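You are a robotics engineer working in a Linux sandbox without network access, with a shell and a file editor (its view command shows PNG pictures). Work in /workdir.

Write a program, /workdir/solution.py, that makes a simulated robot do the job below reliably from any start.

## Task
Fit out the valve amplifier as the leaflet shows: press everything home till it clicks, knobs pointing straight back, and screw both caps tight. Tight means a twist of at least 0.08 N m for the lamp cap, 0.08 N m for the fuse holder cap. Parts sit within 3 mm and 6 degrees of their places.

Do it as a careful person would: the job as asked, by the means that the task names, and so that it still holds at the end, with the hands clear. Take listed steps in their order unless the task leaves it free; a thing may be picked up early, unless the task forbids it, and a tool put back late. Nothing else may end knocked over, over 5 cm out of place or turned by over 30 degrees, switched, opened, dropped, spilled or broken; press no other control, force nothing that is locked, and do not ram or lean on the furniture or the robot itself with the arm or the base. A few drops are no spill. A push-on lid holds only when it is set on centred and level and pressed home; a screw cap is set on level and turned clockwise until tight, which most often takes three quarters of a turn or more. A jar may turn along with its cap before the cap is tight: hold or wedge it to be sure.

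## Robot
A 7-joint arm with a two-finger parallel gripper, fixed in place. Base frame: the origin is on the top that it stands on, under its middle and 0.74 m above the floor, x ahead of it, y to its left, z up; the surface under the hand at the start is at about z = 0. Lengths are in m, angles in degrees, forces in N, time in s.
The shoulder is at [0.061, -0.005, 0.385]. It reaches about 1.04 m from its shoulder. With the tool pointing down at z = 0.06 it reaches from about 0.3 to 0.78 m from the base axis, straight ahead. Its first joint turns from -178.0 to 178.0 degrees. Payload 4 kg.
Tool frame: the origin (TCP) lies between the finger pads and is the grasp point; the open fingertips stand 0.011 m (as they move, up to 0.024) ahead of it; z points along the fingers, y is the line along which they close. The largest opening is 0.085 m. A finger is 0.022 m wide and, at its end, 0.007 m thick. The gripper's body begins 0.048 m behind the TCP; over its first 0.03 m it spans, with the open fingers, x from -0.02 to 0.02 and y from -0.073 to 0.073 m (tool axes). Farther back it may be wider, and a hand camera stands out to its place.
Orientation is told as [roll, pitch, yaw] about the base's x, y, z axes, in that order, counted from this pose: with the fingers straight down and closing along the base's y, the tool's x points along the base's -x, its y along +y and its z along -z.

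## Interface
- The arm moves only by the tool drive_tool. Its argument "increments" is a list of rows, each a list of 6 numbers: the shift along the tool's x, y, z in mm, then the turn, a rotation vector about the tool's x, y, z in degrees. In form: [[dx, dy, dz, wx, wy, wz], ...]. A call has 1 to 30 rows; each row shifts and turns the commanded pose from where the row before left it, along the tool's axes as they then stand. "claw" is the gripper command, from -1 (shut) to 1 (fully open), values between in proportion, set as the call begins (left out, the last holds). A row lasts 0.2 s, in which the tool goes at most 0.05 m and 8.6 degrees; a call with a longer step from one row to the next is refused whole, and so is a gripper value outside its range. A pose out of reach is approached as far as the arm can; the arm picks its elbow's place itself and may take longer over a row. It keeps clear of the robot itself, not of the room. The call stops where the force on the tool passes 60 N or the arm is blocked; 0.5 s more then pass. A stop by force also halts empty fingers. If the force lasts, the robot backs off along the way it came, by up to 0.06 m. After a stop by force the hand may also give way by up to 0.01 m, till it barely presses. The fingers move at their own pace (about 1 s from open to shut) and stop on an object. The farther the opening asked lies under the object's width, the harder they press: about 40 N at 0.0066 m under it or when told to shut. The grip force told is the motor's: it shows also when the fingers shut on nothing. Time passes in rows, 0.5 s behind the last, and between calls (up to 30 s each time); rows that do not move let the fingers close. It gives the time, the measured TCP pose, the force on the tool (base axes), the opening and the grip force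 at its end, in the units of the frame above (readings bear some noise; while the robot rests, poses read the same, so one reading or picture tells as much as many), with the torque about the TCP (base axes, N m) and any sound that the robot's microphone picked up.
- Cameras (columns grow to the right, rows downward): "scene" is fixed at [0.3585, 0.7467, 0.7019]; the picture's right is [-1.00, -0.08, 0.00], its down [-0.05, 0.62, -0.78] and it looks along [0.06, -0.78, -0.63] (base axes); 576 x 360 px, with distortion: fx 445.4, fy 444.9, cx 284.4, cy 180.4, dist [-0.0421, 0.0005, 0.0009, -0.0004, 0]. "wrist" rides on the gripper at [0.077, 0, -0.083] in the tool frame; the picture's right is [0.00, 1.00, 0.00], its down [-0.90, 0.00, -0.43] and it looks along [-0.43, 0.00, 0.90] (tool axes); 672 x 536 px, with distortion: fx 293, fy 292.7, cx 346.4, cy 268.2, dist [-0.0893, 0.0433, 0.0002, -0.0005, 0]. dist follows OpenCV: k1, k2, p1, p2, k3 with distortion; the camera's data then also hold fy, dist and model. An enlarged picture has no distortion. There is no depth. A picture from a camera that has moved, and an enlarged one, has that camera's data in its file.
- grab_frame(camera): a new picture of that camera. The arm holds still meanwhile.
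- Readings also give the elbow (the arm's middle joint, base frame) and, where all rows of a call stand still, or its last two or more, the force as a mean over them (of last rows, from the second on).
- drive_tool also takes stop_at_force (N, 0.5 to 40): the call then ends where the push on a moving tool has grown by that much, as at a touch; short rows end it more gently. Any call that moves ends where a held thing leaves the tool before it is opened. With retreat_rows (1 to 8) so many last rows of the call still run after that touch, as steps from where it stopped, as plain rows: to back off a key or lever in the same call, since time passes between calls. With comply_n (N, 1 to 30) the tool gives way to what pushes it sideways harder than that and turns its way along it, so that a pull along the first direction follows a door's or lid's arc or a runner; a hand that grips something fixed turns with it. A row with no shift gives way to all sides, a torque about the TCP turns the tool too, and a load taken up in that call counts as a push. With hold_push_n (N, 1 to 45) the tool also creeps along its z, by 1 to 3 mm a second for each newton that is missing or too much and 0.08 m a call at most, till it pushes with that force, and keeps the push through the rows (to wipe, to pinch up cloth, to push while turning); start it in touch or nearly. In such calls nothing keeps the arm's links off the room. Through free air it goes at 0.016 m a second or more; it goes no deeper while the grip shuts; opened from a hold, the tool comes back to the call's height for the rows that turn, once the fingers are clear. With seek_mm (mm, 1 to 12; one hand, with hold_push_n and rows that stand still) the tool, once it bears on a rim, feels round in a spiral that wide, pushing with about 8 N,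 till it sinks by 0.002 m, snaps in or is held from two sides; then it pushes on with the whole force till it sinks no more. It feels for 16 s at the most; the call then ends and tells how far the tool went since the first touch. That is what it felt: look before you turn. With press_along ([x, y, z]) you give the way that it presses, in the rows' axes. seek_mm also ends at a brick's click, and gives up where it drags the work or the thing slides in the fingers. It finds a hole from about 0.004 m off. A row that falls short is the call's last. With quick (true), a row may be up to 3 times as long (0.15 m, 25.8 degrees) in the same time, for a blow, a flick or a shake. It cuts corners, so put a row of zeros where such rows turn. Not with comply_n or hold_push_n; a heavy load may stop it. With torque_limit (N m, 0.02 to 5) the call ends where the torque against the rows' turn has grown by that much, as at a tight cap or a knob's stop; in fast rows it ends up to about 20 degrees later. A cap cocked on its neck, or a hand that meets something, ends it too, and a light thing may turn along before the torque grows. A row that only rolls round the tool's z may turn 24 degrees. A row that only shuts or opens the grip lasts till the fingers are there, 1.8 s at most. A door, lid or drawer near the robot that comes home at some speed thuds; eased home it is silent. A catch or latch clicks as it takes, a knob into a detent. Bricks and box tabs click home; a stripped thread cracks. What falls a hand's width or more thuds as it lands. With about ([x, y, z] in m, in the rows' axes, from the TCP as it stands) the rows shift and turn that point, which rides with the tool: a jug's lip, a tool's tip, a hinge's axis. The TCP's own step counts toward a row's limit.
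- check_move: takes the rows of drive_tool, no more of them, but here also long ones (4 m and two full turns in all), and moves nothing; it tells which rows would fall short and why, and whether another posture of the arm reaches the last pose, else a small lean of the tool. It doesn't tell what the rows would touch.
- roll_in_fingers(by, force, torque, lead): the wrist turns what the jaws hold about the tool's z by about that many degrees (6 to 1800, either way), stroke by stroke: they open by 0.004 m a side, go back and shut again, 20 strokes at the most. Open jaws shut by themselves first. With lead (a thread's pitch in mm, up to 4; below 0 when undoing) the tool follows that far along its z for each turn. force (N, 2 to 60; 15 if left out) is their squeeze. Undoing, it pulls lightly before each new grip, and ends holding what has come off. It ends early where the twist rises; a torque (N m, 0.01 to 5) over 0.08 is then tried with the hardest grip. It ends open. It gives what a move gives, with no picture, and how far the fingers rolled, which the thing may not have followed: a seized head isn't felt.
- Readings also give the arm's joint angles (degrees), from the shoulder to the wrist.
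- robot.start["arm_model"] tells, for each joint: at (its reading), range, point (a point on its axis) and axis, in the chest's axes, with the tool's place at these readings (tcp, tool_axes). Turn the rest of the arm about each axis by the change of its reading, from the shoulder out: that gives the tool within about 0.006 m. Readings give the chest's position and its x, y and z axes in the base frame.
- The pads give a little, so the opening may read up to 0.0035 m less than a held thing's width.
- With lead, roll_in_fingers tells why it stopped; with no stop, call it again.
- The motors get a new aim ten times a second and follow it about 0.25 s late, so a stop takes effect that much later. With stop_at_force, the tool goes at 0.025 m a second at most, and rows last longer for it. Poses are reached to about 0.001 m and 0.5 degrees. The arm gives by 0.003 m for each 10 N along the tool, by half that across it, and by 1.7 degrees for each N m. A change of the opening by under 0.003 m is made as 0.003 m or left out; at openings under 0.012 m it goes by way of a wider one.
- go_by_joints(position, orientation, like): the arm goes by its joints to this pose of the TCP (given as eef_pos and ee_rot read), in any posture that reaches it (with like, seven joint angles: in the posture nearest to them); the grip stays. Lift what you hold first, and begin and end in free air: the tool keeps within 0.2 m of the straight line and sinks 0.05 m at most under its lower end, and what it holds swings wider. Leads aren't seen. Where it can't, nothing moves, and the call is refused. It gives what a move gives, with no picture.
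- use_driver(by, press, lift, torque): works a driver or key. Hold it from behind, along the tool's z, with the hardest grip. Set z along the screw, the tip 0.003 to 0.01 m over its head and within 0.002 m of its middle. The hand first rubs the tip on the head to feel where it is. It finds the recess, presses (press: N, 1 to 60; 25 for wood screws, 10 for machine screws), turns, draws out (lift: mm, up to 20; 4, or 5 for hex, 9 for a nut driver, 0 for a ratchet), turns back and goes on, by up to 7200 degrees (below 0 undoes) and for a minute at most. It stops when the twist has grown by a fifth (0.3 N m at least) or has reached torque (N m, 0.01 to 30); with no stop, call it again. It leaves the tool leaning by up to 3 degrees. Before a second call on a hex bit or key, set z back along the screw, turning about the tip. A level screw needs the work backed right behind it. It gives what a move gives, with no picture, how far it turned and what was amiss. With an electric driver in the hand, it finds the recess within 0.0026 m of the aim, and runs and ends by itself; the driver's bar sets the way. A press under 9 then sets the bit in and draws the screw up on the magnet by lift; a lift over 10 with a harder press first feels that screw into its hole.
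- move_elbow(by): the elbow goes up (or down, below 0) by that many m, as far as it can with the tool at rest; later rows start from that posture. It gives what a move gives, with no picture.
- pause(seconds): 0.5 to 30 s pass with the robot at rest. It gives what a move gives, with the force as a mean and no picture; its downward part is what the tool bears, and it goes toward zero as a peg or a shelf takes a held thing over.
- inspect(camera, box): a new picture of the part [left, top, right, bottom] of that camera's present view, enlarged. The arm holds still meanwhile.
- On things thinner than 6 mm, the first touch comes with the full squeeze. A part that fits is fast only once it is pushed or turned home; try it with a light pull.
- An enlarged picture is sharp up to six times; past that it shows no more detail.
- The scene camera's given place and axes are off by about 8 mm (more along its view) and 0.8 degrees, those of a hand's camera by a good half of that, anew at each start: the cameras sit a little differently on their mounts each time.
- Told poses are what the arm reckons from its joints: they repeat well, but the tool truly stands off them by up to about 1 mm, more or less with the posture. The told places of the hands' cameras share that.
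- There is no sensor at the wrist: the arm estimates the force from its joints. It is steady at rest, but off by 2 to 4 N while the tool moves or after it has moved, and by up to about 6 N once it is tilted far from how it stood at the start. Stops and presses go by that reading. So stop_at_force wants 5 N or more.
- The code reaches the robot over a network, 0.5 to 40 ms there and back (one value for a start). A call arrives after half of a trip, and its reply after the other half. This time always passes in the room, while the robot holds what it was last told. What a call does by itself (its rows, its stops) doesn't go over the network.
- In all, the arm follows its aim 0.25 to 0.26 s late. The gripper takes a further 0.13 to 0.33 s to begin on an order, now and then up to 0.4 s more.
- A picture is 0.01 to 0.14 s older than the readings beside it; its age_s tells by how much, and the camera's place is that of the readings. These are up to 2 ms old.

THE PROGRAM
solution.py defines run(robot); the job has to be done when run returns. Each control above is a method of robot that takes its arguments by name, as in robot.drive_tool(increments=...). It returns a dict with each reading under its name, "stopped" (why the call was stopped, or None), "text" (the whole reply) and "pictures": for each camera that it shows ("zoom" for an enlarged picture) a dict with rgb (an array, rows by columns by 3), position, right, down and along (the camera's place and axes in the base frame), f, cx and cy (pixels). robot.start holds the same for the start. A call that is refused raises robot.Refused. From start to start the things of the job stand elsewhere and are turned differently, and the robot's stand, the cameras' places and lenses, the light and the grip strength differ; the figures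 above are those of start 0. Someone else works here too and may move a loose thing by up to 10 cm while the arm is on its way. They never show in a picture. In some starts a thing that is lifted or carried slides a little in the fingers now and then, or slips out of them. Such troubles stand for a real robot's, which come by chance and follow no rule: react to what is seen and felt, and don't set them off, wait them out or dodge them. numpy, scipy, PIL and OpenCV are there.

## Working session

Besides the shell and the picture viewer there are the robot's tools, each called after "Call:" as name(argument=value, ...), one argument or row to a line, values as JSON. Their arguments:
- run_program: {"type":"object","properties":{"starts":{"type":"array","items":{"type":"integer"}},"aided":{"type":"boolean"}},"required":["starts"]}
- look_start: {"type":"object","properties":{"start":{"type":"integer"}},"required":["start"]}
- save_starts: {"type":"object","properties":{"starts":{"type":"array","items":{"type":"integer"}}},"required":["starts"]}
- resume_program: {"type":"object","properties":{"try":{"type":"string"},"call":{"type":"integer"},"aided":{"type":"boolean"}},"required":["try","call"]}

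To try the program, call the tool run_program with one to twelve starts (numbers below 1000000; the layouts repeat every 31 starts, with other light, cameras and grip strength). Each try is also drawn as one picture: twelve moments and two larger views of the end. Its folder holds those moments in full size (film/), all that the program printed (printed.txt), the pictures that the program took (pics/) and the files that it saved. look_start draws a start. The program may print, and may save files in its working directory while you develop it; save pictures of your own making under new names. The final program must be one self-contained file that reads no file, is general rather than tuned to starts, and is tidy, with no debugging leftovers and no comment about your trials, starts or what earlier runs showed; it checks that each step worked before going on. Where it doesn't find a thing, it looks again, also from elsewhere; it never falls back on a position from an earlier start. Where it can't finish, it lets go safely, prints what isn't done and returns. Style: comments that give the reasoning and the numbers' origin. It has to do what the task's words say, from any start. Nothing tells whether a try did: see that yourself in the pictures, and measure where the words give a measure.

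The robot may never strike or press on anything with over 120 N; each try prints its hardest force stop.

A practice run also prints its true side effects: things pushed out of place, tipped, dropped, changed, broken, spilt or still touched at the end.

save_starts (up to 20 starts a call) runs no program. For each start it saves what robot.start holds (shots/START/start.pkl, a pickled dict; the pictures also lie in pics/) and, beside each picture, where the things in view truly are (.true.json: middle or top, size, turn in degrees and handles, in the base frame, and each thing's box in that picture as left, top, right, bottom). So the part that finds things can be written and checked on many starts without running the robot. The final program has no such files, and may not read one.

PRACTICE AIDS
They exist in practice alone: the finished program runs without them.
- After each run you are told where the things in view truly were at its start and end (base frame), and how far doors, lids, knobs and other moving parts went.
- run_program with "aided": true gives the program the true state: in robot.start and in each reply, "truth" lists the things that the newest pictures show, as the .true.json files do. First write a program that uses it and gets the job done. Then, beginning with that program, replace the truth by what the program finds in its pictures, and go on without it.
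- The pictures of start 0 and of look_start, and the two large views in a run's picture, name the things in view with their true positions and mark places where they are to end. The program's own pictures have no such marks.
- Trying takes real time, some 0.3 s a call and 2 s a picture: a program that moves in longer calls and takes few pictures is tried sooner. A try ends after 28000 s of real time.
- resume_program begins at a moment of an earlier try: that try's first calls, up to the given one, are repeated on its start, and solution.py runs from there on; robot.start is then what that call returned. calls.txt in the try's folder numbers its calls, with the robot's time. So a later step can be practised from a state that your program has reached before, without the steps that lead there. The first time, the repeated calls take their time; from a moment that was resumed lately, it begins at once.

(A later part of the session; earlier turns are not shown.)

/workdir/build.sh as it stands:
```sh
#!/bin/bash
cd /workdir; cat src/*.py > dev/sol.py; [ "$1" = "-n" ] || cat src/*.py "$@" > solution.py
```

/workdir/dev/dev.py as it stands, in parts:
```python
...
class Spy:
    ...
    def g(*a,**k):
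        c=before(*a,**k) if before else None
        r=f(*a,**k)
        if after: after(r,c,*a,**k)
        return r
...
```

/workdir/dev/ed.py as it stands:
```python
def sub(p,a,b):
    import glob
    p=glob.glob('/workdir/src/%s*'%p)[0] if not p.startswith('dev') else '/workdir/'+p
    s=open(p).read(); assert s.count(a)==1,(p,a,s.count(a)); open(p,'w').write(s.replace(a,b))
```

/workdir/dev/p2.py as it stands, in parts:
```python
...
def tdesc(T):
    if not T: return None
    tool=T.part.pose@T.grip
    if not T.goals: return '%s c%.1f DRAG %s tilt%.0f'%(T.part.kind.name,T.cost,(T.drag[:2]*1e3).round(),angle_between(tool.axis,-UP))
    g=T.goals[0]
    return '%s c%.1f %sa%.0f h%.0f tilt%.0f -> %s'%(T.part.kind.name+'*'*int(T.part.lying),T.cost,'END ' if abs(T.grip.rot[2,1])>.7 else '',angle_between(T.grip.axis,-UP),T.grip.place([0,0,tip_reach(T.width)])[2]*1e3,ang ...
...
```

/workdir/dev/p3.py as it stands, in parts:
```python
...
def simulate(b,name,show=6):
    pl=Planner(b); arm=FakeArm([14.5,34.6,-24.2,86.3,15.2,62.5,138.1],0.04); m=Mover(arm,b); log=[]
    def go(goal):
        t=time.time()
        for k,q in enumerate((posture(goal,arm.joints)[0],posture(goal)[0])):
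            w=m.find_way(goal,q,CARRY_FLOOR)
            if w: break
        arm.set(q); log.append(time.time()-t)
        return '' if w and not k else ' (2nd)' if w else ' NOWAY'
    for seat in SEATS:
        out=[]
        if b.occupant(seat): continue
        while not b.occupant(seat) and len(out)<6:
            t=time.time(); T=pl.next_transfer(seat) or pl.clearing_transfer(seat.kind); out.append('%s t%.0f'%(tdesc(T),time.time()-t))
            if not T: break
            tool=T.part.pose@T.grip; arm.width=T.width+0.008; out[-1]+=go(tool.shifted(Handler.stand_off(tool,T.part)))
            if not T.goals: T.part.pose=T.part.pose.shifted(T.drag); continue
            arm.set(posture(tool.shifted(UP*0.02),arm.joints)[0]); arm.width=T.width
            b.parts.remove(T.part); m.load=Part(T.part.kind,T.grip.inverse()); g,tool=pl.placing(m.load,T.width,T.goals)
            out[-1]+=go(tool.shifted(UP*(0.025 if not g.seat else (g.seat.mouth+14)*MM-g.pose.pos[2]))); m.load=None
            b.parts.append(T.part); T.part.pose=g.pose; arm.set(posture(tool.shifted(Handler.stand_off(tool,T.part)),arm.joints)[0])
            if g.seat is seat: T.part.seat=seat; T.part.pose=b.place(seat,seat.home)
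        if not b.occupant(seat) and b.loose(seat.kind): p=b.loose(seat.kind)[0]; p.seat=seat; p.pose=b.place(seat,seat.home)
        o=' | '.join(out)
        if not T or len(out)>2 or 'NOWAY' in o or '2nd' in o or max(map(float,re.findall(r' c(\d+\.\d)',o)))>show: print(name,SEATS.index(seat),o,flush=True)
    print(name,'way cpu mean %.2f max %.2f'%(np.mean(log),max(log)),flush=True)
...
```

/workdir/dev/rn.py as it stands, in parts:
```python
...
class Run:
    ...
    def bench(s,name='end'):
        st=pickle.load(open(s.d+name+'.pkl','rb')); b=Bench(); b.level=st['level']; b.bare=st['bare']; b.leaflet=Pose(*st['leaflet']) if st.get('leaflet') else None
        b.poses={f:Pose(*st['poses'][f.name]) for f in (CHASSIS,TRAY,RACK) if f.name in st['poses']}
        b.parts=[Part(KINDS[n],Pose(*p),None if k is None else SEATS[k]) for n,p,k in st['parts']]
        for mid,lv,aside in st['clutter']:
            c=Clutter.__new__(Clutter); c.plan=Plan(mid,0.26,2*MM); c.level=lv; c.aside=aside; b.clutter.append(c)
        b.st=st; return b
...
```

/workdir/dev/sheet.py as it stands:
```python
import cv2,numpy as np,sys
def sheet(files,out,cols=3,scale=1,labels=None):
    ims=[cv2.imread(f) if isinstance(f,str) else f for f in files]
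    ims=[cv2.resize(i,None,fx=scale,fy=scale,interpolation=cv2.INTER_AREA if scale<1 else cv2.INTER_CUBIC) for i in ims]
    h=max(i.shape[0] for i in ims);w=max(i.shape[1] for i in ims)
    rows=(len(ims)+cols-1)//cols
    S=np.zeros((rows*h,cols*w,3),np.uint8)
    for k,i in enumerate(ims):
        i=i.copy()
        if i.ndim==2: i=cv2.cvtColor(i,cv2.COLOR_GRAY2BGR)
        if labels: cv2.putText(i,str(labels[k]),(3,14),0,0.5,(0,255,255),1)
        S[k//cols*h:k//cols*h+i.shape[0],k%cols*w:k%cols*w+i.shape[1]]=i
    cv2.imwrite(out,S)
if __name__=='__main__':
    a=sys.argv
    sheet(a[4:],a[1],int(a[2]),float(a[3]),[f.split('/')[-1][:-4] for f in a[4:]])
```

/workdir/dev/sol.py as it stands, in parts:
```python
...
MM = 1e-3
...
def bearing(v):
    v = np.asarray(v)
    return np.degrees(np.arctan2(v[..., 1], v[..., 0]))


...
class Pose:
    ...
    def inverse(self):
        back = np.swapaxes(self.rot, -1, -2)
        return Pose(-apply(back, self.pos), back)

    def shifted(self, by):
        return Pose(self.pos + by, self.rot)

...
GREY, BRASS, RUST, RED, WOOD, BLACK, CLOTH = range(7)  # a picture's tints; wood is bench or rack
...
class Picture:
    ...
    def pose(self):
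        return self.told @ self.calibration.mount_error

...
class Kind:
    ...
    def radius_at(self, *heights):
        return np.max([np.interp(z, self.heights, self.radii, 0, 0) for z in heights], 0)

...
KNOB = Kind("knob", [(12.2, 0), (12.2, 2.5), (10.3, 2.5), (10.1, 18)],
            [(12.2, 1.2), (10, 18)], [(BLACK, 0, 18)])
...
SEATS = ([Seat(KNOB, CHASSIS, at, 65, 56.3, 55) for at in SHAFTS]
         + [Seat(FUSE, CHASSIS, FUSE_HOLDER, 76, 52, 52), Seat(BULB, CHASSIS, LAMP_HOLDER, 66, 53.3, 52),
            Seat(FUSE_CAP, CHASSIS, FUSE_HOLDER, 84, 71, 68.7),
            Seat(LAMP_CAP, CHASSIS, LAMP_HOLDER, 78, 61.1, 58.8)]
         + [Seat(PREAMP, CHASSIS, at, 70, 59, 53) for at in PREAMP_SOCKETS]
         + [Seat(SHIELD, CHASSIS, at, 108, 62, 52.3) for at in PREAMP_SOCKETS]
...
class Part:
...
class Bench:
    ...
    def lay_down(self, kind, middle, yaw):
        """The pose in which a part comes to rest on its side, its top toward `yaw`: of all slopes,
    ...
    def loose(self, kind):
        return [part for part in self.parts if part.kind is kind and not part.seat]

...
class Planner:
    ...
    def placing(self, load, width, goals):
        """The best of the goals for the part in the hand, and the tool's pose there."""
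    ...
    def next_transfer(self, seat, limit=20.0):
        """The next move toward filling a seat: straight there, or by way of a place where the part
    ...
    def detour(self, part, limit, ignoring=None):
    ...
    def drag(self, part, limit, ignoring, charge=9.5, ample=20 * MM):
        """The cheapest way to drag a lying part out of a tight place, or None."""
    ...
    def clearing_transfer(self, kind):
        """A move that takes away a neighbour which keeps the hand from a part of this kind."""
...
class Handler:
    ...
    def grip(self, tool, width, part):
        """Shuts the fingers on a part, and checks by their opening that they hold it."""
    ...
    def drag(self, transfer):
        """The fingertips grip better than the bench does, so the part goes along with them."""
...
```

```bash
cd /workdir; grep -n "^28[0-3] \|^32[0-3] \|^47[0-9] \|^48[0-4] " runs/026_start16/log.txt | cut -c1-210; cat src/35_parts.py; cat dev/rn.py | head -50
```

```text
347:280 drive incre=2 stop_=7.0 t 438.1 [236.0, 311.9, 80.9] [0, -45, -30] F [1.2, 1.2, 1.2] Tz -0.12 w 29.9 0 q [84, 59, -11, 110, 57, 59, 6]  
348:281 drive incre=1 claw=-0.74 t 439.9 [235.9, 311.9, 80.8] [1, -45, -30] F [1.0, 1.0, -0.6] Tz -0.21 w 19.0 31 q [84, 59, -11, 110, 58, 59, 6]  
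349:282 drive incre=1 claw=-0.3 t 441.1 [235.9, 311.9, 80.7] [1, -45, -30] F [1.3, 0.9, -0.6] Tz -0.2 w 29.6 0 q [84, 59, -11, 110, 58, 59, 6]  
350:283 drive incre=5 t 442.6 [236.3, 312.3, 121.2] [1, -45, -30] F [0.5, 0.4, 1.1] Tz -0.02 w 29.6 0 q [83, 53, -13, 111, 55, 62, 10]  
393:320 drive incre=2 stop_=7.0 t 503.7 [235.6, 312.0, 80.0] [-1, 46, 149] F [0.7, 1.2, 0.7] Tz -0.08 w 27.5 0 q [108, 61, 23, 110, 29, 41, -150]  
394:321 drive incre=1 claw=-0.74 t 504.8 [235.5, 311.5, 80.9] [-1, 46, 149] F [1.4, 0.8, 1.5] Tz -0.18 w 19.0 32 q [108, 61, 23, 110, 29, 41, -150]  
395:322 drive incre=1 claw=-0.35 t 505.9 [235.3, 311.8, 80.7] [-1, 46, 149] F [1.5, 1.1, 0.1] Tz -0.16 w 27.5 0 q [108, 61, 23, 110, 29, 41, -150]  
396:323 drive incre=5 t 507.5 [235.4, 311.2, 121.2] [-1, 46, 149] F [2.1, 0.2, 0.2] Tz -0.18 w 27.5 0 q [109, 55, 24, 112, 29, 45, -147]  
567:470 drive incre=2 stop_=7.0 t 726.0 [261.3, 307.9, 93.4] [-1, -45, -149] F [1.6, -1.0, 0.8] Tz -0.12 w 36.0 0 q [56, 65, 17, 79, -25, 84, 2]  
568:471 drive incre=2 stop_=7.0 t 726.9 [261.2, 308.1, 88.1] [-1, -45, -149] F [0.2, -1.2, 2.6] Tz -0.01 w 36.0 0 q [56, 66, 17, 79, -25, 84, 2]  
569:472 drive incre=1 claw=-0.74 t 728.2 [261.2, 308.1, 88.2] [-1, -45, -149] F [0.1, -1.2, 2.7] Tz -0.02 w 20.7 35 q [56, 66, 17, 79, -25, 84, 2]  
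571:473 drive incre=5 t 729.7 [261.4, 307.9, 107.9] [-1, -45, -149] F [0.6, -1.2, 1.4] Tz -0.11 w 20.7 34 q [56, 64, 17, 79, -24, 85, 1]  
572:474 drive incre=24 t 735.4 [101.5, 400.3, 232.1] [0, 26, -60] F [2.4, -1.1, 1.1] Tz 0.06 w 20.7 34 q [53, 21, -20, 129, -43, 18, 89]  
573:475 drive incre=6 t 737.4 [101.1, 401.0, 53.8] [0, 38, -60] F [2.5, 0.6, 0.8] Tz 0.14 w 20.7 34 q [24, 77, -50, 136, -20, -34, 101]  
574:476 inspect
576:477 drive incre=5 stop_=7.0 t 739.1 [102.6, 400.0, 32.9] [0, 36, -60] F [3.6, 1.4, 2.2] Tz 0.31 w 20.7 34 q [25, 80, -48, 134, -19, -34, 102]  
577:478 drive incre=5 stop_=7.0 t 740.7 [101.7, 400.9, 28.2] [0, 36, -60] F [3.0, -1.5, 1.2] Tz 0.02 w 20.7 33 q [25, 80, -47, 134, -18, -34, 101]  stopped in row 5: the force on the tool changed by as much as 
578:479 drive incre=1 claw=-0.15 t 741.9 [101.6, 400.8, 28.2] [0, 36, -60] F [3.1, -1.3, 1.2] Tz 0.03 w 36.4 0 q [25, 80, -47, 134, -18, -34, 101]  
579:480 drive incre=5 t 743.4 [101.6, 400.6, 68.6] [0, 36, -60] F [2.3, 0.8, 0.4] Tz 0.15 w 36.4 0 q [25, 72, -50, 136, -22, -31, 99]  
580:481 inspect
582:482 drive incre=14 t 747.1 [47.1, 453.0, 218.1] [3, -13, -45] F [1.8, -1.2, 1.8] Tz -0.05 w 36.4 0 q [104, 38, 10, 92, 5, 60, 36]  
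583:483 drive incre=3 t 748.2 [46.7, 451.6, 158.7] [3, -14, -45] F [1.1, -0.2, 2.4] Tz -0.05 w 36.4 0 q [105, 43, 9, 95, 6, 51, 34]  
584:484 pause secon=0.5 t 749.2 [46.7, 451.5, 158.3] [3, -14, -45] F [1.8, -0.8, 0.8] Tz 0.04 w 36.4 0 q [104, 43, 9, 96, 6, 51, 34]  
def contour(profile, spacing):
    """Points along a turned shape's profile, with their normals: radius, height, outward, upward."""
    corners, points = np.array(profile, float), []
    for a, b in zip(corners, corners[1:]):
        count = int(np.ceil(norm(b - a) / spacing))
        points += [(*(a + (b - a) * (k + 0.5) / count), *(unit(b - a)[::-1] * [1, -1])) for k in range(count)]
    return np.array(points)


def creases(profile, spacing):
    """Points and tangents of a profile's blunt corners, and the normals of the faces on either side."""
    corners, rings = np.array(profile, float), [np.zeros((4, 0, 3))]
    for a, b, c in zip(corners, corners[1:], corners[2:]):
        if 0.5 < unit(b - a) @ unit(c - b) < 0.99:
            points, tangents = ring(0, 0, b[1], b[0], spacing)
            rings.append([points, tangents, *(rise * np.cross(tangents, UP) - run * UP
                                              for run, rise in (unit(b - a), unit(c - b)))])
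    return np.concatenate(rings, 1)


@dataclass(eq=False)
class Kind:
    """A kind of part. All are turned shapes; a part's frame has its origin at the foot (the end
    that goes in) and z toward the top. A knob's x is its pointer."""
    name: str
    profile: list  # (radius, height) from the foot to the top
    rims: list     # (radius, height) of the circles that show as edges
    bands: list    # (tint, from height, to height)
    hole: tuple = None  # the rim that alone tells the ends apart, where the other end is plain black
    core: list = ()     # the profile of what is opaque, if the rest is glass

    def __post_init__(self):
        self.radii, self.heights = np.array(self.profile, float).T
        self.length, self.radius = self.heights[-1], self.radii.max()
        self.spacing = self.radius / 5
        self.rim_edges = joined([ring(0, 0, z, r, self.spacing) for r, z in self.rims])
        outlines = [profile for profile in (self.profile, self.core) if profile]
        flanks = np.vstack([contour(profile, self.spacing) for profile in outlines])
        self.flanks = np.unique(flanks[(flanks[:, 2] > 0.3) & (flanks[:, 0] > 0)], axis=0)
        self.creases = np.concatenate([creases(profile, self.spacing) for profile in outlines], 1)
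        skin = []  # points and normals all over the surface, and the band that each is in
        for r, z, outward, upward in contour([(0, 0), *self.profile, (0, self.length)], self.spacing):
            points = ring(0, 0, z, r, self.spacing)[0]
            band = next((k for k, (_, low, high) in enumerate(self.bands) if low <= z <= high), -1)
            skin.append((points, unit(points * [1, 1, 0]) * outward + UP * upward,
                         np.full((len(points), 1), band)))
        self.skin = joined(skin)
        levels = np.unique(np.r_[self.heights, np.arange(0, self.length, 7)])
        self.hull = np.vstack([ring(0, 0, z, self.radius_at(z - 1e-6, z + 1e-6), 7)[0] for z in levels])
        self.balls = clustered(np.c_[self.hull, np.zeros(len(self.hull))])

    def radius_at(self, *heights):
        return np.max([np.interp(z, self.heights, self.radii, 0, 0) for z in heights], 0)

    def solids(self, pose):
        """Cylinders that enclose the part, one from each step of the profile to the next."""
        steps = [0, *self.heights[1:][np.diff(self.heights) == 0], self.length]
        return [Rod(pose, 0, 0, self.radius_at(*np.linspace(low + 0.1, high - 0.1, 9)), low, high)
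                for low, high in zip(steps, steps[1:])]

    def shape(self, pose=Pose()):
        return Turned(pose, self.radii, self.heights)

    def opaque(self, pose):
        return Turned(pose, *np.array(self.core or self.profile, float).T)

    def edges(self, eye):
        """Points and tangents of the rims, and of the outline as an eye there sees it."""
        points, tangents, below, above = self.creases
        on_outline = dot(below, eye - points) * dot(above, eye - points) < 0
        r, z, outward, upward = self.flanks.T
        facing = (r - upward / outward * (eye[2] / MM - z)) / max(norm(eye[:2]) / MM, 1e-3)
        r, z, outward, upward, facing = (a[np.abs(facing) < 0.9, None]
                                         for a in (r, z, outward, upward, facing))
        sides = [heading(bearing(eye) + way * np.degrees(np.arccos(facing[:, 0]))) for way in (1, -1)]
        return joined([self.rim_edges, (points[on_outline], tangents[on_outline])]
                      + [((r * side + z * UP) * MM, outward * UP - upward * side) for side in sides])


def large_valve(name, top, tint):
    """These differ only in length and in the tint of the base. In the glass are a dark anode between
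    two mica discs, and a silvered dome."""
    base = [(9.8, 0), (9.8, 11), (16, 11), (16, 32)]
    return Kind(name, base + [(14.2, 32), (14.2, top - 9), (10, top - 3), (2, top)],
                [(16, 11.5), (16, 31.5), (12.6, 38.3), (12.6, top - 17.8)],
                [(tint, 11, 32), (GREY, 36, top)],
                core=base + [(0, 32), (0, 38), (7.2, 38), (7.2, top - 18), (0, top - 18), (0, top - 13.3),
                             (13.1, top - 13.3), (13.1, top - 9.3), (9.3, top - 3.8), (1, top - 1)])


KNOB = Kind("knob", [(12.2, 0), (12.2, 2.5), (10.3, 2.5), (10.1, 18)],
            [(12.2, 1.2), (10, 18)], [(BLACK, 0, 18)])
FUSE = Kind("fuse", [(3.15, 0), (3.15, 32)],
            [(3.15, 0), (3.15, 6), (3.15, 26), (3.15, 32)], [(GREY, 0, 32)])
BULB = Kind("bulb", [(3.45, 0), (4.55, 1.2), (4.55, 14.7), (5.25, 17), (5.25, 23.1), (3.9, 26.2), (1.1, 27.6)],
            [(3.45, 0), (4.55, 1.2), (4.55, 14.7)], [(BRASS, 1.2, 14.2), (GREY, 15.2, 27.6)])
FUSE_CAP = Kind("fuse cap", [(10.4, 0), (10.4, 20.4)],
                [(10.4, 0), (7.3, 0), (10.2, 20.4)], [(BLACK, 0, 20.4)], hole=(7.3, 0))
LAMP_CAP = Kind("lamp cap", [(11.3, 0), (11.3, 22), (10.2, 22), (10, 24.5), (7.2, 28), (2, 30)],
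                [(11.3, 0), (8.3, 0), (10.8, 22)], [(GREY, 0, 21), (RED, 22.5, 30)])
PREAMP = Kind("preamp valve", [(6.4, 0), (6.4, 7), (10.3, 7), (10.3, 47), (7.3, 52.3), (1.5, 55)],
              [(9.1, 14.2), (9.1, 36.5), (9.4, 41)], [(GREY, 12, 55)],
              core=[(0, 12), (8.5, 12), (8.5, 14), (5.2, 14), (5.2, 36), (0, 36), (0, 41), (9.4, 41),
                    (9.4, 46.3), (6.9, 51.6), (1, 54)])
SHIELD = Kind("shield", [(14.4, 0), (14.4, 62)],
              [(14.4, 0), (14.4, 62), (6, 62)], [(GREY, 0, 62)], hole=(6, 62))
POWER, RECTIFIER = large_valve("power valve", 81, BLACK), large_valve("rectifier", 91, RUST)


@dataclass(eq=False)
class Seat:
    """A place for a part on a fixture. The heights are those of the part's foot."""
    kind: Kind
    fixture: Fixture
    at: tuple
    mouth: float  # where it begins to go in or on
    snug: float   # where it stops going by itself
    home: float   # where it ends up


# The job, in the leaflet's order. The heights were felt out with the parts in the hand.
SEATS = ([Seat(KNOB, CHASSIS, at, 65, 56.3, 55) for at in SHAFTS]
         + [Seat(FUSE, CHASSIS, FUSE_HOLDER, 76, 52, 52), Seat(BULB, CHASSIS, LAMP_HOLDER, 66, 53.3, 52),
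            Seat(FUSE_CAP, CHASSIS, FUSE_HOLDER, 84, 71, 68.7),
            Seat(LAMP_CAP, CHASSIS, LAMP_HOLDER, 78, 61.1, 58.8)]
         + [Seat(PREAMP, CHASSIS, at, 70, 59, 53) for at in PREAMP_SOCKETS]
         + [Seat(SHIELD, CHASSIS, at, 108, 62, 52.3) for at in PREAMP_SOCKETS]
         + [Seat(kind, CHASSIS, at, 64.4, 61.9, 53.3)
            for kind, at in zip((POWER, POWER, RECTIFIER), BIG_SOCKETS)])
CAPS, SLIM = (FUSE_CAP, LAMP_CAP), (FUSE, BULB)

# Where the parts are kept, unless they have toppled.
STORES = ([Seat(KNOB, TRAY, at, 8, 8, 8)
           for at in ((-68, 18), (-6, 18), (56, 18), (-56, -25), (6, -25), (68, -25))]
          + [Seat(FUSE, TRAY, FUSE_HOLE, 18, 8, 8), Seat(BULB, TRAY, BULB_HOLE, 18, 8, 8),
             Seat(FUSE_CAP, TRAY, (-22, -70), 8, 8, 8), Seat(LAMP_CAP, TRAY, (-70, -70), 8, 8, 8)]
          + [Seat(SHIELD, TRAY, (x, 68), 8, 8, 8) for x in (-65, 0, 65)]
          + [Seat(PREAMP, RACK, at, 20, 13, 13) for at in SMALL_HOLES]
          + [Seat(kind, RACK, at, 20, 9, 9) for kind, at in zip((POWER, POWER, RECTIFIER), LARGE_HOLES)])


@dataclass(eq=False)
class Part:
    kind: Kind
    pose: Pose
    seat: Seat = None      # on the chassis, once it has been put there
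    clicked: bool = False

    @property
    def middle(self):
        return self.pose.place([0, 0, self.kind.length / 2 * MM])

    @property
    def top(self):
        return self.pose.place([0, 0, self.kind.length * MM])

    @property
    def lying(self):
        return abs(self.pose.axis[2]) < 0.7

    @property
    def upright(self):
        return self.pose.axis[2] >= 0.7


from sol import *
import pickle,glob,json,os,time,sys
from sheet import sheet
KINDS={k.name:k for k in SEARCH_ORDER}
def rundir(r): return glob.glob('/workdir/runs/%03d_start%s/'%(int(r.split(':')[0]),r.split(':')[1] if ':' in r else '*'))[0]
class Run:
    def __init__(s,r):
        s.d=rundir(r); f=s.d+'end.pkl'
        if not os.path.exists(f): f=sorted(glob.glob(s.d+'[spt][0-9]*.pkl'),key=lambda x:x[-8:])[-1]
        s.st=pickle.load(open(f,'rb')); s.cal=Calibration(Pose(*s.st['err']),s.st['plate'])
        files=sorted([f for f in glob.glob(s.d+'pics/*.png') if not os.path.basename(f).startswith('000')],key=lambda f:int(os.path.basename(f).split('_')[0]))
        calls=[int(l.split()[0]) for l in open(s.d+'calls.txt') if l.split()[-1] in('inspect','grab_frame')]
        mine=[int(l.split()[0]) for l in open(s.d+'log.txt') if l.split()[-1] in('inspect','grab_frame')]
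        s.files=dict(zip(mine,files[len(files)-len(mine):] if len(files)>len(mine) else files))
    def pic(s,n,margin=3*MM):
        d=json.load(open(s.files[n][:-3]+'json')); d['rgb']=cv2.imread(s.files[n])[...,::-1]
        return Picture(d,s.cal,s.st['widths'].get(n,0.085),margin)
    def bench(s,name='end'):
        st=pickle.load(open(s.d+name+'.pkl','rb')); b=Bench(); b.level=st['level']; b.bare=st['bare']; b.leaflet=Pose(*st['leaflet']) if st.get('leaflet') else None
        b.poses={f:Pose(*st['poses'][f.name]) for f in (CHASSIS,TRAY,RACK) if f.name in st['poses']}
        b.parts=[Part(KINDS[n],Pose(*p),None if k is None else SEATS[k]) for n,p,k in st['parts']]
        for mid,lv,aside in st['clutter']:
            c=Clutter.__new__(Clutter); c.plan=Plan(mid,0.26,2*MM); c.level=lv; c.aside=aside; b.clutter.append(c)
        b.st=st; return b
def bgr(P): return P.rgb[...,::-1].copy()
def dots(im,P,pts,col=(0,0,255),r=10):
    for u,v in P.project(pts): cv2.circle(im,(int(u*16),int(v*16)),r,col,-1,cv2.LINE_AA,4)
    return im
def draw(im,P,part,col=(0,0,255)):
    pts,_=part_edges(part.kind,[])(P,part.pose); return dots(im,P,part.pose.place(pts),col,14)
if __name__=='__main__':
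    # rn.py cols scale run:start n n n run:start n n ...
    ims=[];lab=[]
    for a in sys.argv[3:]:
        if ':' in a: R=Run(a); name=a
        else:
            n=max([k for k in R.files if k<=int(a)] or [min(R.files)]); ims.append(R.files[n]); lab.append('%s #%d'%(name,n))
    sheet(ims,'/workdir/view/a.png',int(sys.argv[1]),float(sys.argv[2]),lab)
```

```bash
cd /workdir; grep -H "TROUBLE" runs/02[2346]_*/ev.txt | sed 's/runs.//; s/.ev.txt//; s/TROUBLE//' | awk '{$2=""; print}' | cut -c1-90 | grep -v "022_start28\|023_start\(28\|2\|3\|7\|8\|11\):" | head -70; echo; grep -c "slipped" runs/0[12]*/ev.txt | grep -v ":0"; ls -d runs/0[12]*/ev.txt | wc -l
```

```text
022_start0:282  the bulb is not where it should be
022_start0:629  the preamp valve has shifted
022_start0:635  the preamp valve has shifted
022_start0:685  the shield is not where it should be
022_start1:576  the preamp valve has shifted
022_start17:609  the preamp valve is not where it should be
022_start17:733  the shield is not where it should be
022_start2:266  the arm did not arrive
022_start2:271  the bulb is not where it should be
022_start2:614  the preamp valve does not click
022_start2:644  the fingers did not get hold of the preamp valve
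022_start2:671  the fingers did not get hold of the preamp valve
022_start2:701  the fingers did not get hold of the preamp valve
022_start2:723  the preamp valve has shifted
022_start2:733  the fingers did not get hold of the preamp valve
022_start2:765  the fingers did not get hold of the preamp valve
022_start2:786  the preamp valve has shifted
022_start2:796  the fingers did not get hold of the preamp valve
022_start2:825  the fingers did not get hold of the preamp valve
022_start2:856  the fingers did not get hold of the preamp valve
022_start22:301  the bulb is not where it should be
022_start22:700  the arm did not arrive
022_start22:703  the arm did not arrive
022_start5:580  the preamp valve has shifted
022_start5:586  the preamp valve has shifted
022_start9:312  the bulb does not go in
022_start9:345  the bulb does not go in
023_start6:888  the fingers met something
023_start6:1547  the part slipped out of the fingers
024_start11:233  the knob cannot be put there as it is held
024_start12:286  the fingers did not get hold of the bulb
024_start12:741  the shield has shifted
024_start2:266  the bulb is not where it should be
024_start2:694  the shield has shifted
024_start28:874  the shield has shifted
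024_start3:746  the shield is not where it should be
024_start3:799  the arm did not arrive
024_start3:806  the shield has shifted
024_start3:811  the arm did not arrive
024_start7:620  the shield is not where it should be
024_start7:700  the arm did not arrive
024_start7:703  the arm did not arrive
024_start7:706  the arm did not arrive
024_start7:709  the arm did not arrive
024_start7:712  the arm did not arrive
024_start7:715  the arm did not arrive
024_start7:718  the arm did not arrive
024_start7:721  the arm did not arrive
024_start7:724  the arm did not arrive
024_start7:727  the arm did not arrive
024_start7:730  the arm did not arrive
024_start8:660  the shield has shifted
026_start12:282  the bulb is not where it should be
026_start12:663  the shield has shifted
026_start16:151  the part slipped out of the fingers
026_start16:283  the fingers did not get hold of the knob
026_start16:323  the fingers did not get hold of the knob
026_start16:362  the fingers did not get hold of the knob
026_start16:400  the fingers did not get hold of the knob
026_start16:437  the fingers did not get hold of the knob
026_start18:284  the bulb is not where it should be
026_start18:714  the shield is not where it should be
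026_start28:283  the fingers cannot get at the bulb

runs/020_start28/ev.txt:2
runs/021_start25/ev.txt:1
runs/022_start28/ev.txt:1
runs/023_start6/ev.txt:1
runs/026_start16/ev.txt:1
50
```

```bash
cd /workdir; for s in 12 18 28; do echo "--- $s"; awk '/== seat 7/,/== seat 8/' runs/026_start$s/ev.txt | cut -c1-170; done; echo; awk '$1>690 && $1<790' runs/026_start18/ev.txt | cut -c1-170; grep -h "PLAN" runs/026_start{7,12,15,18,19,20,28}/ev.txt | grep -v " c[0-5]\.[0-9] " | cut -c1-130
```

```text
--- 12
267 t393 == seat 7 bulb
267 t393 PLAN bulb (188 -255 12) LY-68/88 c9.1 a90 h31 tilt2 -> lay cpu3
272 t403  glance bulb 44/0 d (5.6 -0.4 -0.0) a3.1 z11.8   FAIL
282 t419  glance3 bulb 20/0 d (4.5 -3.7 0.5) a12.8 z11.8   FAIL
282 t419 TROUBLE the bulb is not where it should be
301 t445 study (188.3 -255.1) missing {'bulb': 1}
311 t462 examine bulb (119 -233 4) LY-125/87 93/86 ok 
311 t462 PLAN bulb (119 -233 4) LY-125/87 c5.5 a30 h14 tilt57 -> seat cpu2
315 t472  glance bulb 95/93 d (-0.1 0.2 -0.0) a0.3 z3.8   
323 t481  sound dz0.3 tool-0.8
324 t483  grip w10.3/10.0 f41 off (-0.7 -0.9 0.4)
328 t492  held 96/46 d (-0.7 -0.5 0.1) a2.2  TAKEN 
329 t492  refit s0.79 (0.3 -0.4 -0.0) -0.04
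333 t495  held 93/55 d (-0.0 0.5 -0.1) a0.7  TAKEN 
333 t495  inserted foot (-0.0 0.4 59.2) clicks 0
336 t498  glance bulb 93/43 d (0.2 0.4 -0.2) a0.5 z52.6   
346 t511  top press True
346 t511 == seat 8 fuse cap
--- 18
261 t393 == seat 7 bulb
261 t393 PLAN bulb (-2 -324 4) LY-78/87 c15.8 DRAG (-37.5 65.0 0.0) tilt0 cpu4
265 t401  glance bulb 92/92 d (0.1 0.1 -0.0) a0.1 z3.8   
272 t412  glance bulb 39/0 d (-0.8 1.1 0.0) a13.8 z3.8   FAIL
284 t432  glance3 bulb 31/0 d (-1.0 -2.1 0.7) a20.9 z3.8   FAIL
284 t432 TROUBLE the bulb is not where it should be
304 t460 located tray (93.6 -259.9 -0.2) -144.3
322 t485 study (93.6 -259.9) missing {'bulb': 1}
322 t485 study (-39.7 -259.1) missing {'bulb': 1}
333 t510 examine bulb (-68 -298 4) LY-109/87 88/80 ok 
333 t510 PLAN bulb (-68 -298 4) LY-109/87 c8.3 a90 h12 tilt3 -> lay cpu3
338 t525  glance bulb 93/80 d (0.1 -0.5 -0.0) a0.1 z4.0   
346 t534  sound dz0.1 tool-1.3
347 t535  grip w9.9/10.0 f46 off (-0.6 0.6 1.4)
351 t540  held 94/78 d (-0.5 -0.4 -0.3) a1.0  TAKEN 
356 t546  glance bulb 95/88 d (0.5 -0.1 -0.1) a0.6 z3.8   
356 t546 PLAN bulb (-239 -239 4) LY-150/87 c6.5 a45 h14 tilt42 -> seat cpu1
360 t551  glance bulb 92/53 d (-0.1 -0.1 0.1) a0.2 z3.9   
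368 t560  sound dz-0.1 tool-1.5
369 t561  grip w10.5/10.0 f46 off (0.2 -0.3 1.9)
373 t569  held 97/5 d (-0.3 0.6 -0.7) a1.1  TAKEN 
374 t569  refit s0.84 (-0.4 -0.0 0.0) 0.00
378 t572  held 93/7 d (0.7 0.2 -0.7) a1.3  TAKEN 
378 t572  inserted foot (1.3 -0.2 58.9) clicks 0
381 t575  glance bulb 99/27 d (-0.4 -0.3 -0.0) a1.0 z53.0   
391 t592  top press True
391 t592 == seat 8 fuse cap
--- 28
261 t376 == seat 7 bulb
261 t376 PLAN bulb (293 -229 5) LY-179/88 c16.4 END a90 h14 tilt15 -> lay cpu3
265 t386  glance bulb 75/79 d (-0.1 0.2 -0.0) a0.3 z5.4   
273 t394  sound dz-2.6 tool-4.1
274 t396  grip w27.6/27.6 f40 off (-1.1 -0.4 3.4)
283 t413  glance bulb 56/45 d (-0.6 -2.2 0.2) a2.0 z1.5   
283 t413 PLAN None cpu2
283 t413 PLAN None cpu2
283 t413 PLAN None cpu2
283 t413 TROUBLE the fingers cannot get at the bulb
302 t440  glance4 bulb 43/73 d (-0.9 -2.5 -0.4) a4.6 z1.5   FAIL
302 t440 study (449.5 -91.7) missing {'bulb': 1}
313 t457 examine bulb (450 -94 6) LY5/87 78/80 ok 
313 t457 PLAN bulb (450 -94 6) LY5/87 c5.8 a45 h14 tilt42 -> seat cpu1
317 t469  glance bulb 94/57 d (1.7 -0.1 -0.1) a0.2 z6.0   
325 t478  sound dz-2.8 tool-4.4
326 t479  grip w10.3/10.0 f40 off (2.1 0.3 2.5)
331 t490  held 97/42 d (1.0 -0.8 -2.6) a0.7  TAKEN 
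332 t490  refit s0.87 (-0.3 0.5 0.0) 0.19
336 t493  held 96/43 d (0.1 -0.2 -0.7) a0.1  TAKEN 
336 t493  inserted foot (0.2 -0.3 58.3) clicks 0
339 t496  glance bulb 99/60 d (-0.1 0.3 -0.3) a1.5 z53.5   
350 t514  top press True
350 t514 == seat 8 fuse cap

696 t1128  inserted foot (-0.5 0.0 51.8) clicks 1
698 t1132 == seat 14 shield
698 t1132 PLAN shield (156 -389 19) LY92/79 c5.1 END a90 h31 tilt11 -> lay cpu5
703 t1146  glance shield 15/23 d (-0.6 3.0 0.0) a3.5 z13.3  T(24.0 -6.9 1.4)/82 FAIL
714 t1163  glance3 shield 14/21 d (2.3 5.1 -0.4) a7.1 z13.3  T(24.0 -6.9 1.4)/82 FAIL
714 t1163 TROUBLE the shield is not where it should be
731 t1181 study (156.0 -389.9) missing {'shield': 1}
741 t1198 examine shield (132 -384 17) LY119/82 84/85 ok T(0.7 -1.2 -0.8)/82
741 t1198 PLAN shield (132 -384 17) LY119/82 c4.7 a60 h16 tilt22 -> seat cpu1
746 t1210  glance shield 86/97 d (0.2 0.2 -0.1) a0.1 z12.7  T(0.8 -1.1 -0.9)/82 
749 t1215  sound dz0.0 tool0.4
750 t1216  grip w27.5/29.0 f45 off (-0.0 0.3 -0.5)
756 t1230  held 85/66 d (0.1 -0.3 -0.7) a0.4  TAKEN T(1.4 -2.4 -0.9)/1
757 t1230  refit s0.59 (-0.2 -0.6 -0.0) 0.06
763 t1240  inserted foot (1.4 -0.4 53.3) clicks 0
766 t1243  glance shield 85/7 d (0.8 -0.6 -1.3) a0.0 z52.5  T(1.5 -1.7 -1.5)/0 
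777 t1263  top press True
777 t1263 == seat 15 shield
777 t1263 PLAN shield (273 -247 13) LY-43/90 c5.9 END a90 h31 tilt23 -> lay cpu2
782 t1278  glance shield 81/64 d (-0.1 -0.1 -0.1) a0.0 z13.1  T(-0.1 -1.2 -0.9)/90 
785 t1282  sound dz0.0 tool-0.2
786 t1284  grip w61.5/62.0 f46 off (-0.2 -0.2 0.1)
280 t422 PLAN bulb (192 -233 3) LY22/88 c9.9 a90 h2 tilt2 -> lay cpu4
267 t393 PLAN bulb (188 -255 12) LY-68/88 c9.1 a90 h31 tilt2 -> lay cpu3
593 t931 PLAN preamp valve (187 440 10) LY68/90 c6.9 a90 h14 tilt15 -> lay cpu2
234 t317 PLAN bulb (345 -69 12) LY69/87 c7.5 a90 h26 tilt3 -> lay cpu3
256 t351 PLAN bulb (450 -90 3) LY-29/87 c6.9 a45 h14 tilt42 -> seat cpu1
261 t393 PLAN bulb (-2 -324 4) LY-78/87 c15.8 DRAG (-37.5 65.0 0.0) tilt0 cpu4
333 t510 PLAN bulb (-68 -298 4) LY-109/87 c8.3 a90 h12 tilt3 -> lay cpu3
356 t546 PLAN bulb (-239 -239 4) LY-150/87 c6.5 a45 h14 tilt42 -> seat cpu1
270 t398 PLAN bulb (204 -263 9) LY120/61 c7.6 a90 h16 tilt29 -> lay cpu4
291 t431 PLAN bulb (122 -421 4) LY-118/88 c6.1 a37 h14 tilt51 -> seat cpu1
251 t378 PLAN bulb (288 -220 9) LY-109/125 c12.2 a120 h10 tilt5 -> lay cpu4
567 t896 PLAN preamp valve (174 482 10) LY-76/89 c7.6 a90 h10 tilt15 -> lay cpu2
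261 t376 PLAN bulb (293 -229 5) LY-179/88 c16.4 END a90 h14 tilt15 -> lay cpu3
283 t413 PLAN None cpu2
283 t413 PLAN None cpu2
283 t413 PLAN None cpu2
606 t939 PLAN preamp valve (225 417 11) LY165/89 c9.6 END a90 h28 tilt8 -> lay cpu2
```

```bash
cd /workdir/dev; python3 - <<'E'
from ed import sub
sub('35',"""    core: list = ()     # the profile of what is opaque, if the rest is glass
""","""    core: list = ()     # the profile of what is opaque, if the rest is glass
    firm: float = np.inf  # the radius beyond which it gives way to the fingers and to the bench
""")
sub('35',"""    def solids(self, pose):
        \"\"\"Cylinders that enclose""","""    def firm_radius_at(self, heights):
        return np.minimum(self.radius_at(heights), self.firm)

    def solids(self, pose):
        \"\"\"Cylinders that enclose""")
sub('35',"[(12.2, 1.2), (10, 18)], [(BLACK, 0, 18)])","[(12.2, 1.2), (10, 18)], [(BLACK, 0, 18)], firm=10.3)")
sub('55',"kind.radius_at(heights) * MM","kind.firm_radius_at(heights) * MM")
sub('65',"radii = kind.radius_at(heights)","radii = kind.firm_radius_at(heights)")
sub('65',"""        if best:  # if it is the seat that is awkward, no further detour will help
            limit -= 4 * self.detours
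""","")
sub('65',"""        best = None
        for goals, grips, charge in ((self.standing_goals, side_grips, 2.5), (self.lying_goals, side_grips, 4),
                                     (self.lying_goals, end_grips, 4)):
""","""        \"\"\"The cheapest move to a handier place, or None. The charge grows with each such move made,
        the least for standing a part up, so that the part doesn't go round in circles.\"\"\"
        best, standing, laying = None, 2.5 + (4 if part.upright else 1.5) * self.detours, 4 + 4 * self.detours
        for goals, grips, charge in ((self.standing_goals, side_grips, standing),
                                     (self.lying_goals, side_grips, laying), (self.lying_goals, end_grips, laying)):
""")
sub('65',"return self.drag(part, limit, ignoring) or best","return self.drag(part, limit, ignoring, laying + 5.5) or best")
sub('65',"charge=9.5, ample=20 * MM","charge, ample=20 * MM")
sub('65',"""        best, limit""" if False else "    def next_transfer(self, seat, limit=20.0):","    def next_transfer(self, seat, limit):")
sub('90',"""        transfer = (planner.next_transfer(seat) or planner.clearing_transfer(seat.kind)
                    or planner.next_transfer(seat, limit=35))
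""","""        transfer = (planner.next_transfer(seat, AWKWARD) or planner.clearing_transfer(seat.kind)
                    or planner.next_transfer(seat, 2 * AWKWARD))
""")
sub('65',"""LEAST_GAP = 0.8 * MM             # between the hand and anything else
""","""LEAST_GAP = 0.8 * MM             # between the hand and anything else
AWKWARD = 20.0                   # the cost of a move that is worth avoiding; an easy one costs 1 to 5
""")
sub('65',"self.detour(part, 17, other)","self.detour(part, AWKWARD - 3, other)")
sub('65',"self.detour(other, 20)","self.detour(other, AWKWARD)")
E
sed -i 's/pl.next_transfer(seat)/pl.next_transfer(seat,20)/' p2.py p3.py; cd ..; ./build.sh -n; cd dev; cat > k1.py <<'E'
from rn import *
from p2 import tdesc
R=Run('26:16'); seat=SEATS[5]
for name in ('p0273','p0493','p0533'):
    b=R.bench(name); pl=Planner(b); part=b.loose(KNOB)[0]
    if part.lying: part.pose=b.lay_down(KNOB,part.middle,bearing(part.pose.axis))
    for k in range(6):
        t=time.time(); T=pl.next_transfer(seat,20) or pl.next_transfer(seat,40); print(name,tdesc(T),'gripw %.1f'%(T.width*1e3),'t%.0f'%(time.time()-t))
        if not T.goals: T.part.pose=T.part.pose.shifted(T.drag); continue
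        b.parts.remove(part); g,tool=pl.placing(Part(KNOB,T.grip.inverse()),T.width,T.goals); b.parts.append(part); part.pose=g.pose
        if g.seat is seat: break
        pl.detours+=1
E
python3 k1.py
```

```text
p0273 knob c9.9 a135 h7 tilt45 -> lay gripw 21.0 t2
p0273 knob* c8.6 a45 h10 tilt46 -> stand gripw 20.0 t0
p0273 knob c0.5 a15 h7 tilt15 -> seat gripw 21.0 t0
p0493 knob* c4.6 a90 h10 tilt0 -> lay gripw 21.0 t1
p0493 knob* c8.5 a45 h10 tilt46 -> stand gripw 20.0 t0
p0493 knob c0.5 a15 h7 tilt15 -> seat gripw 21.0 t0
p0533 knob* c4.6 a90 h10 tilt0 -> lay gripw 21.0 t1
p0533 knob* c8.5 a45 h10 tilt46 -> stand gripw 20.0 t0
p0533 knob c0.5 a15 h7 tilt15 -> seat gripw 21.0 t0
```

```bash
cd /workdir; ./build.sh dev/dev.py; python3 -c "import solution"
```

```text
(no output)
```

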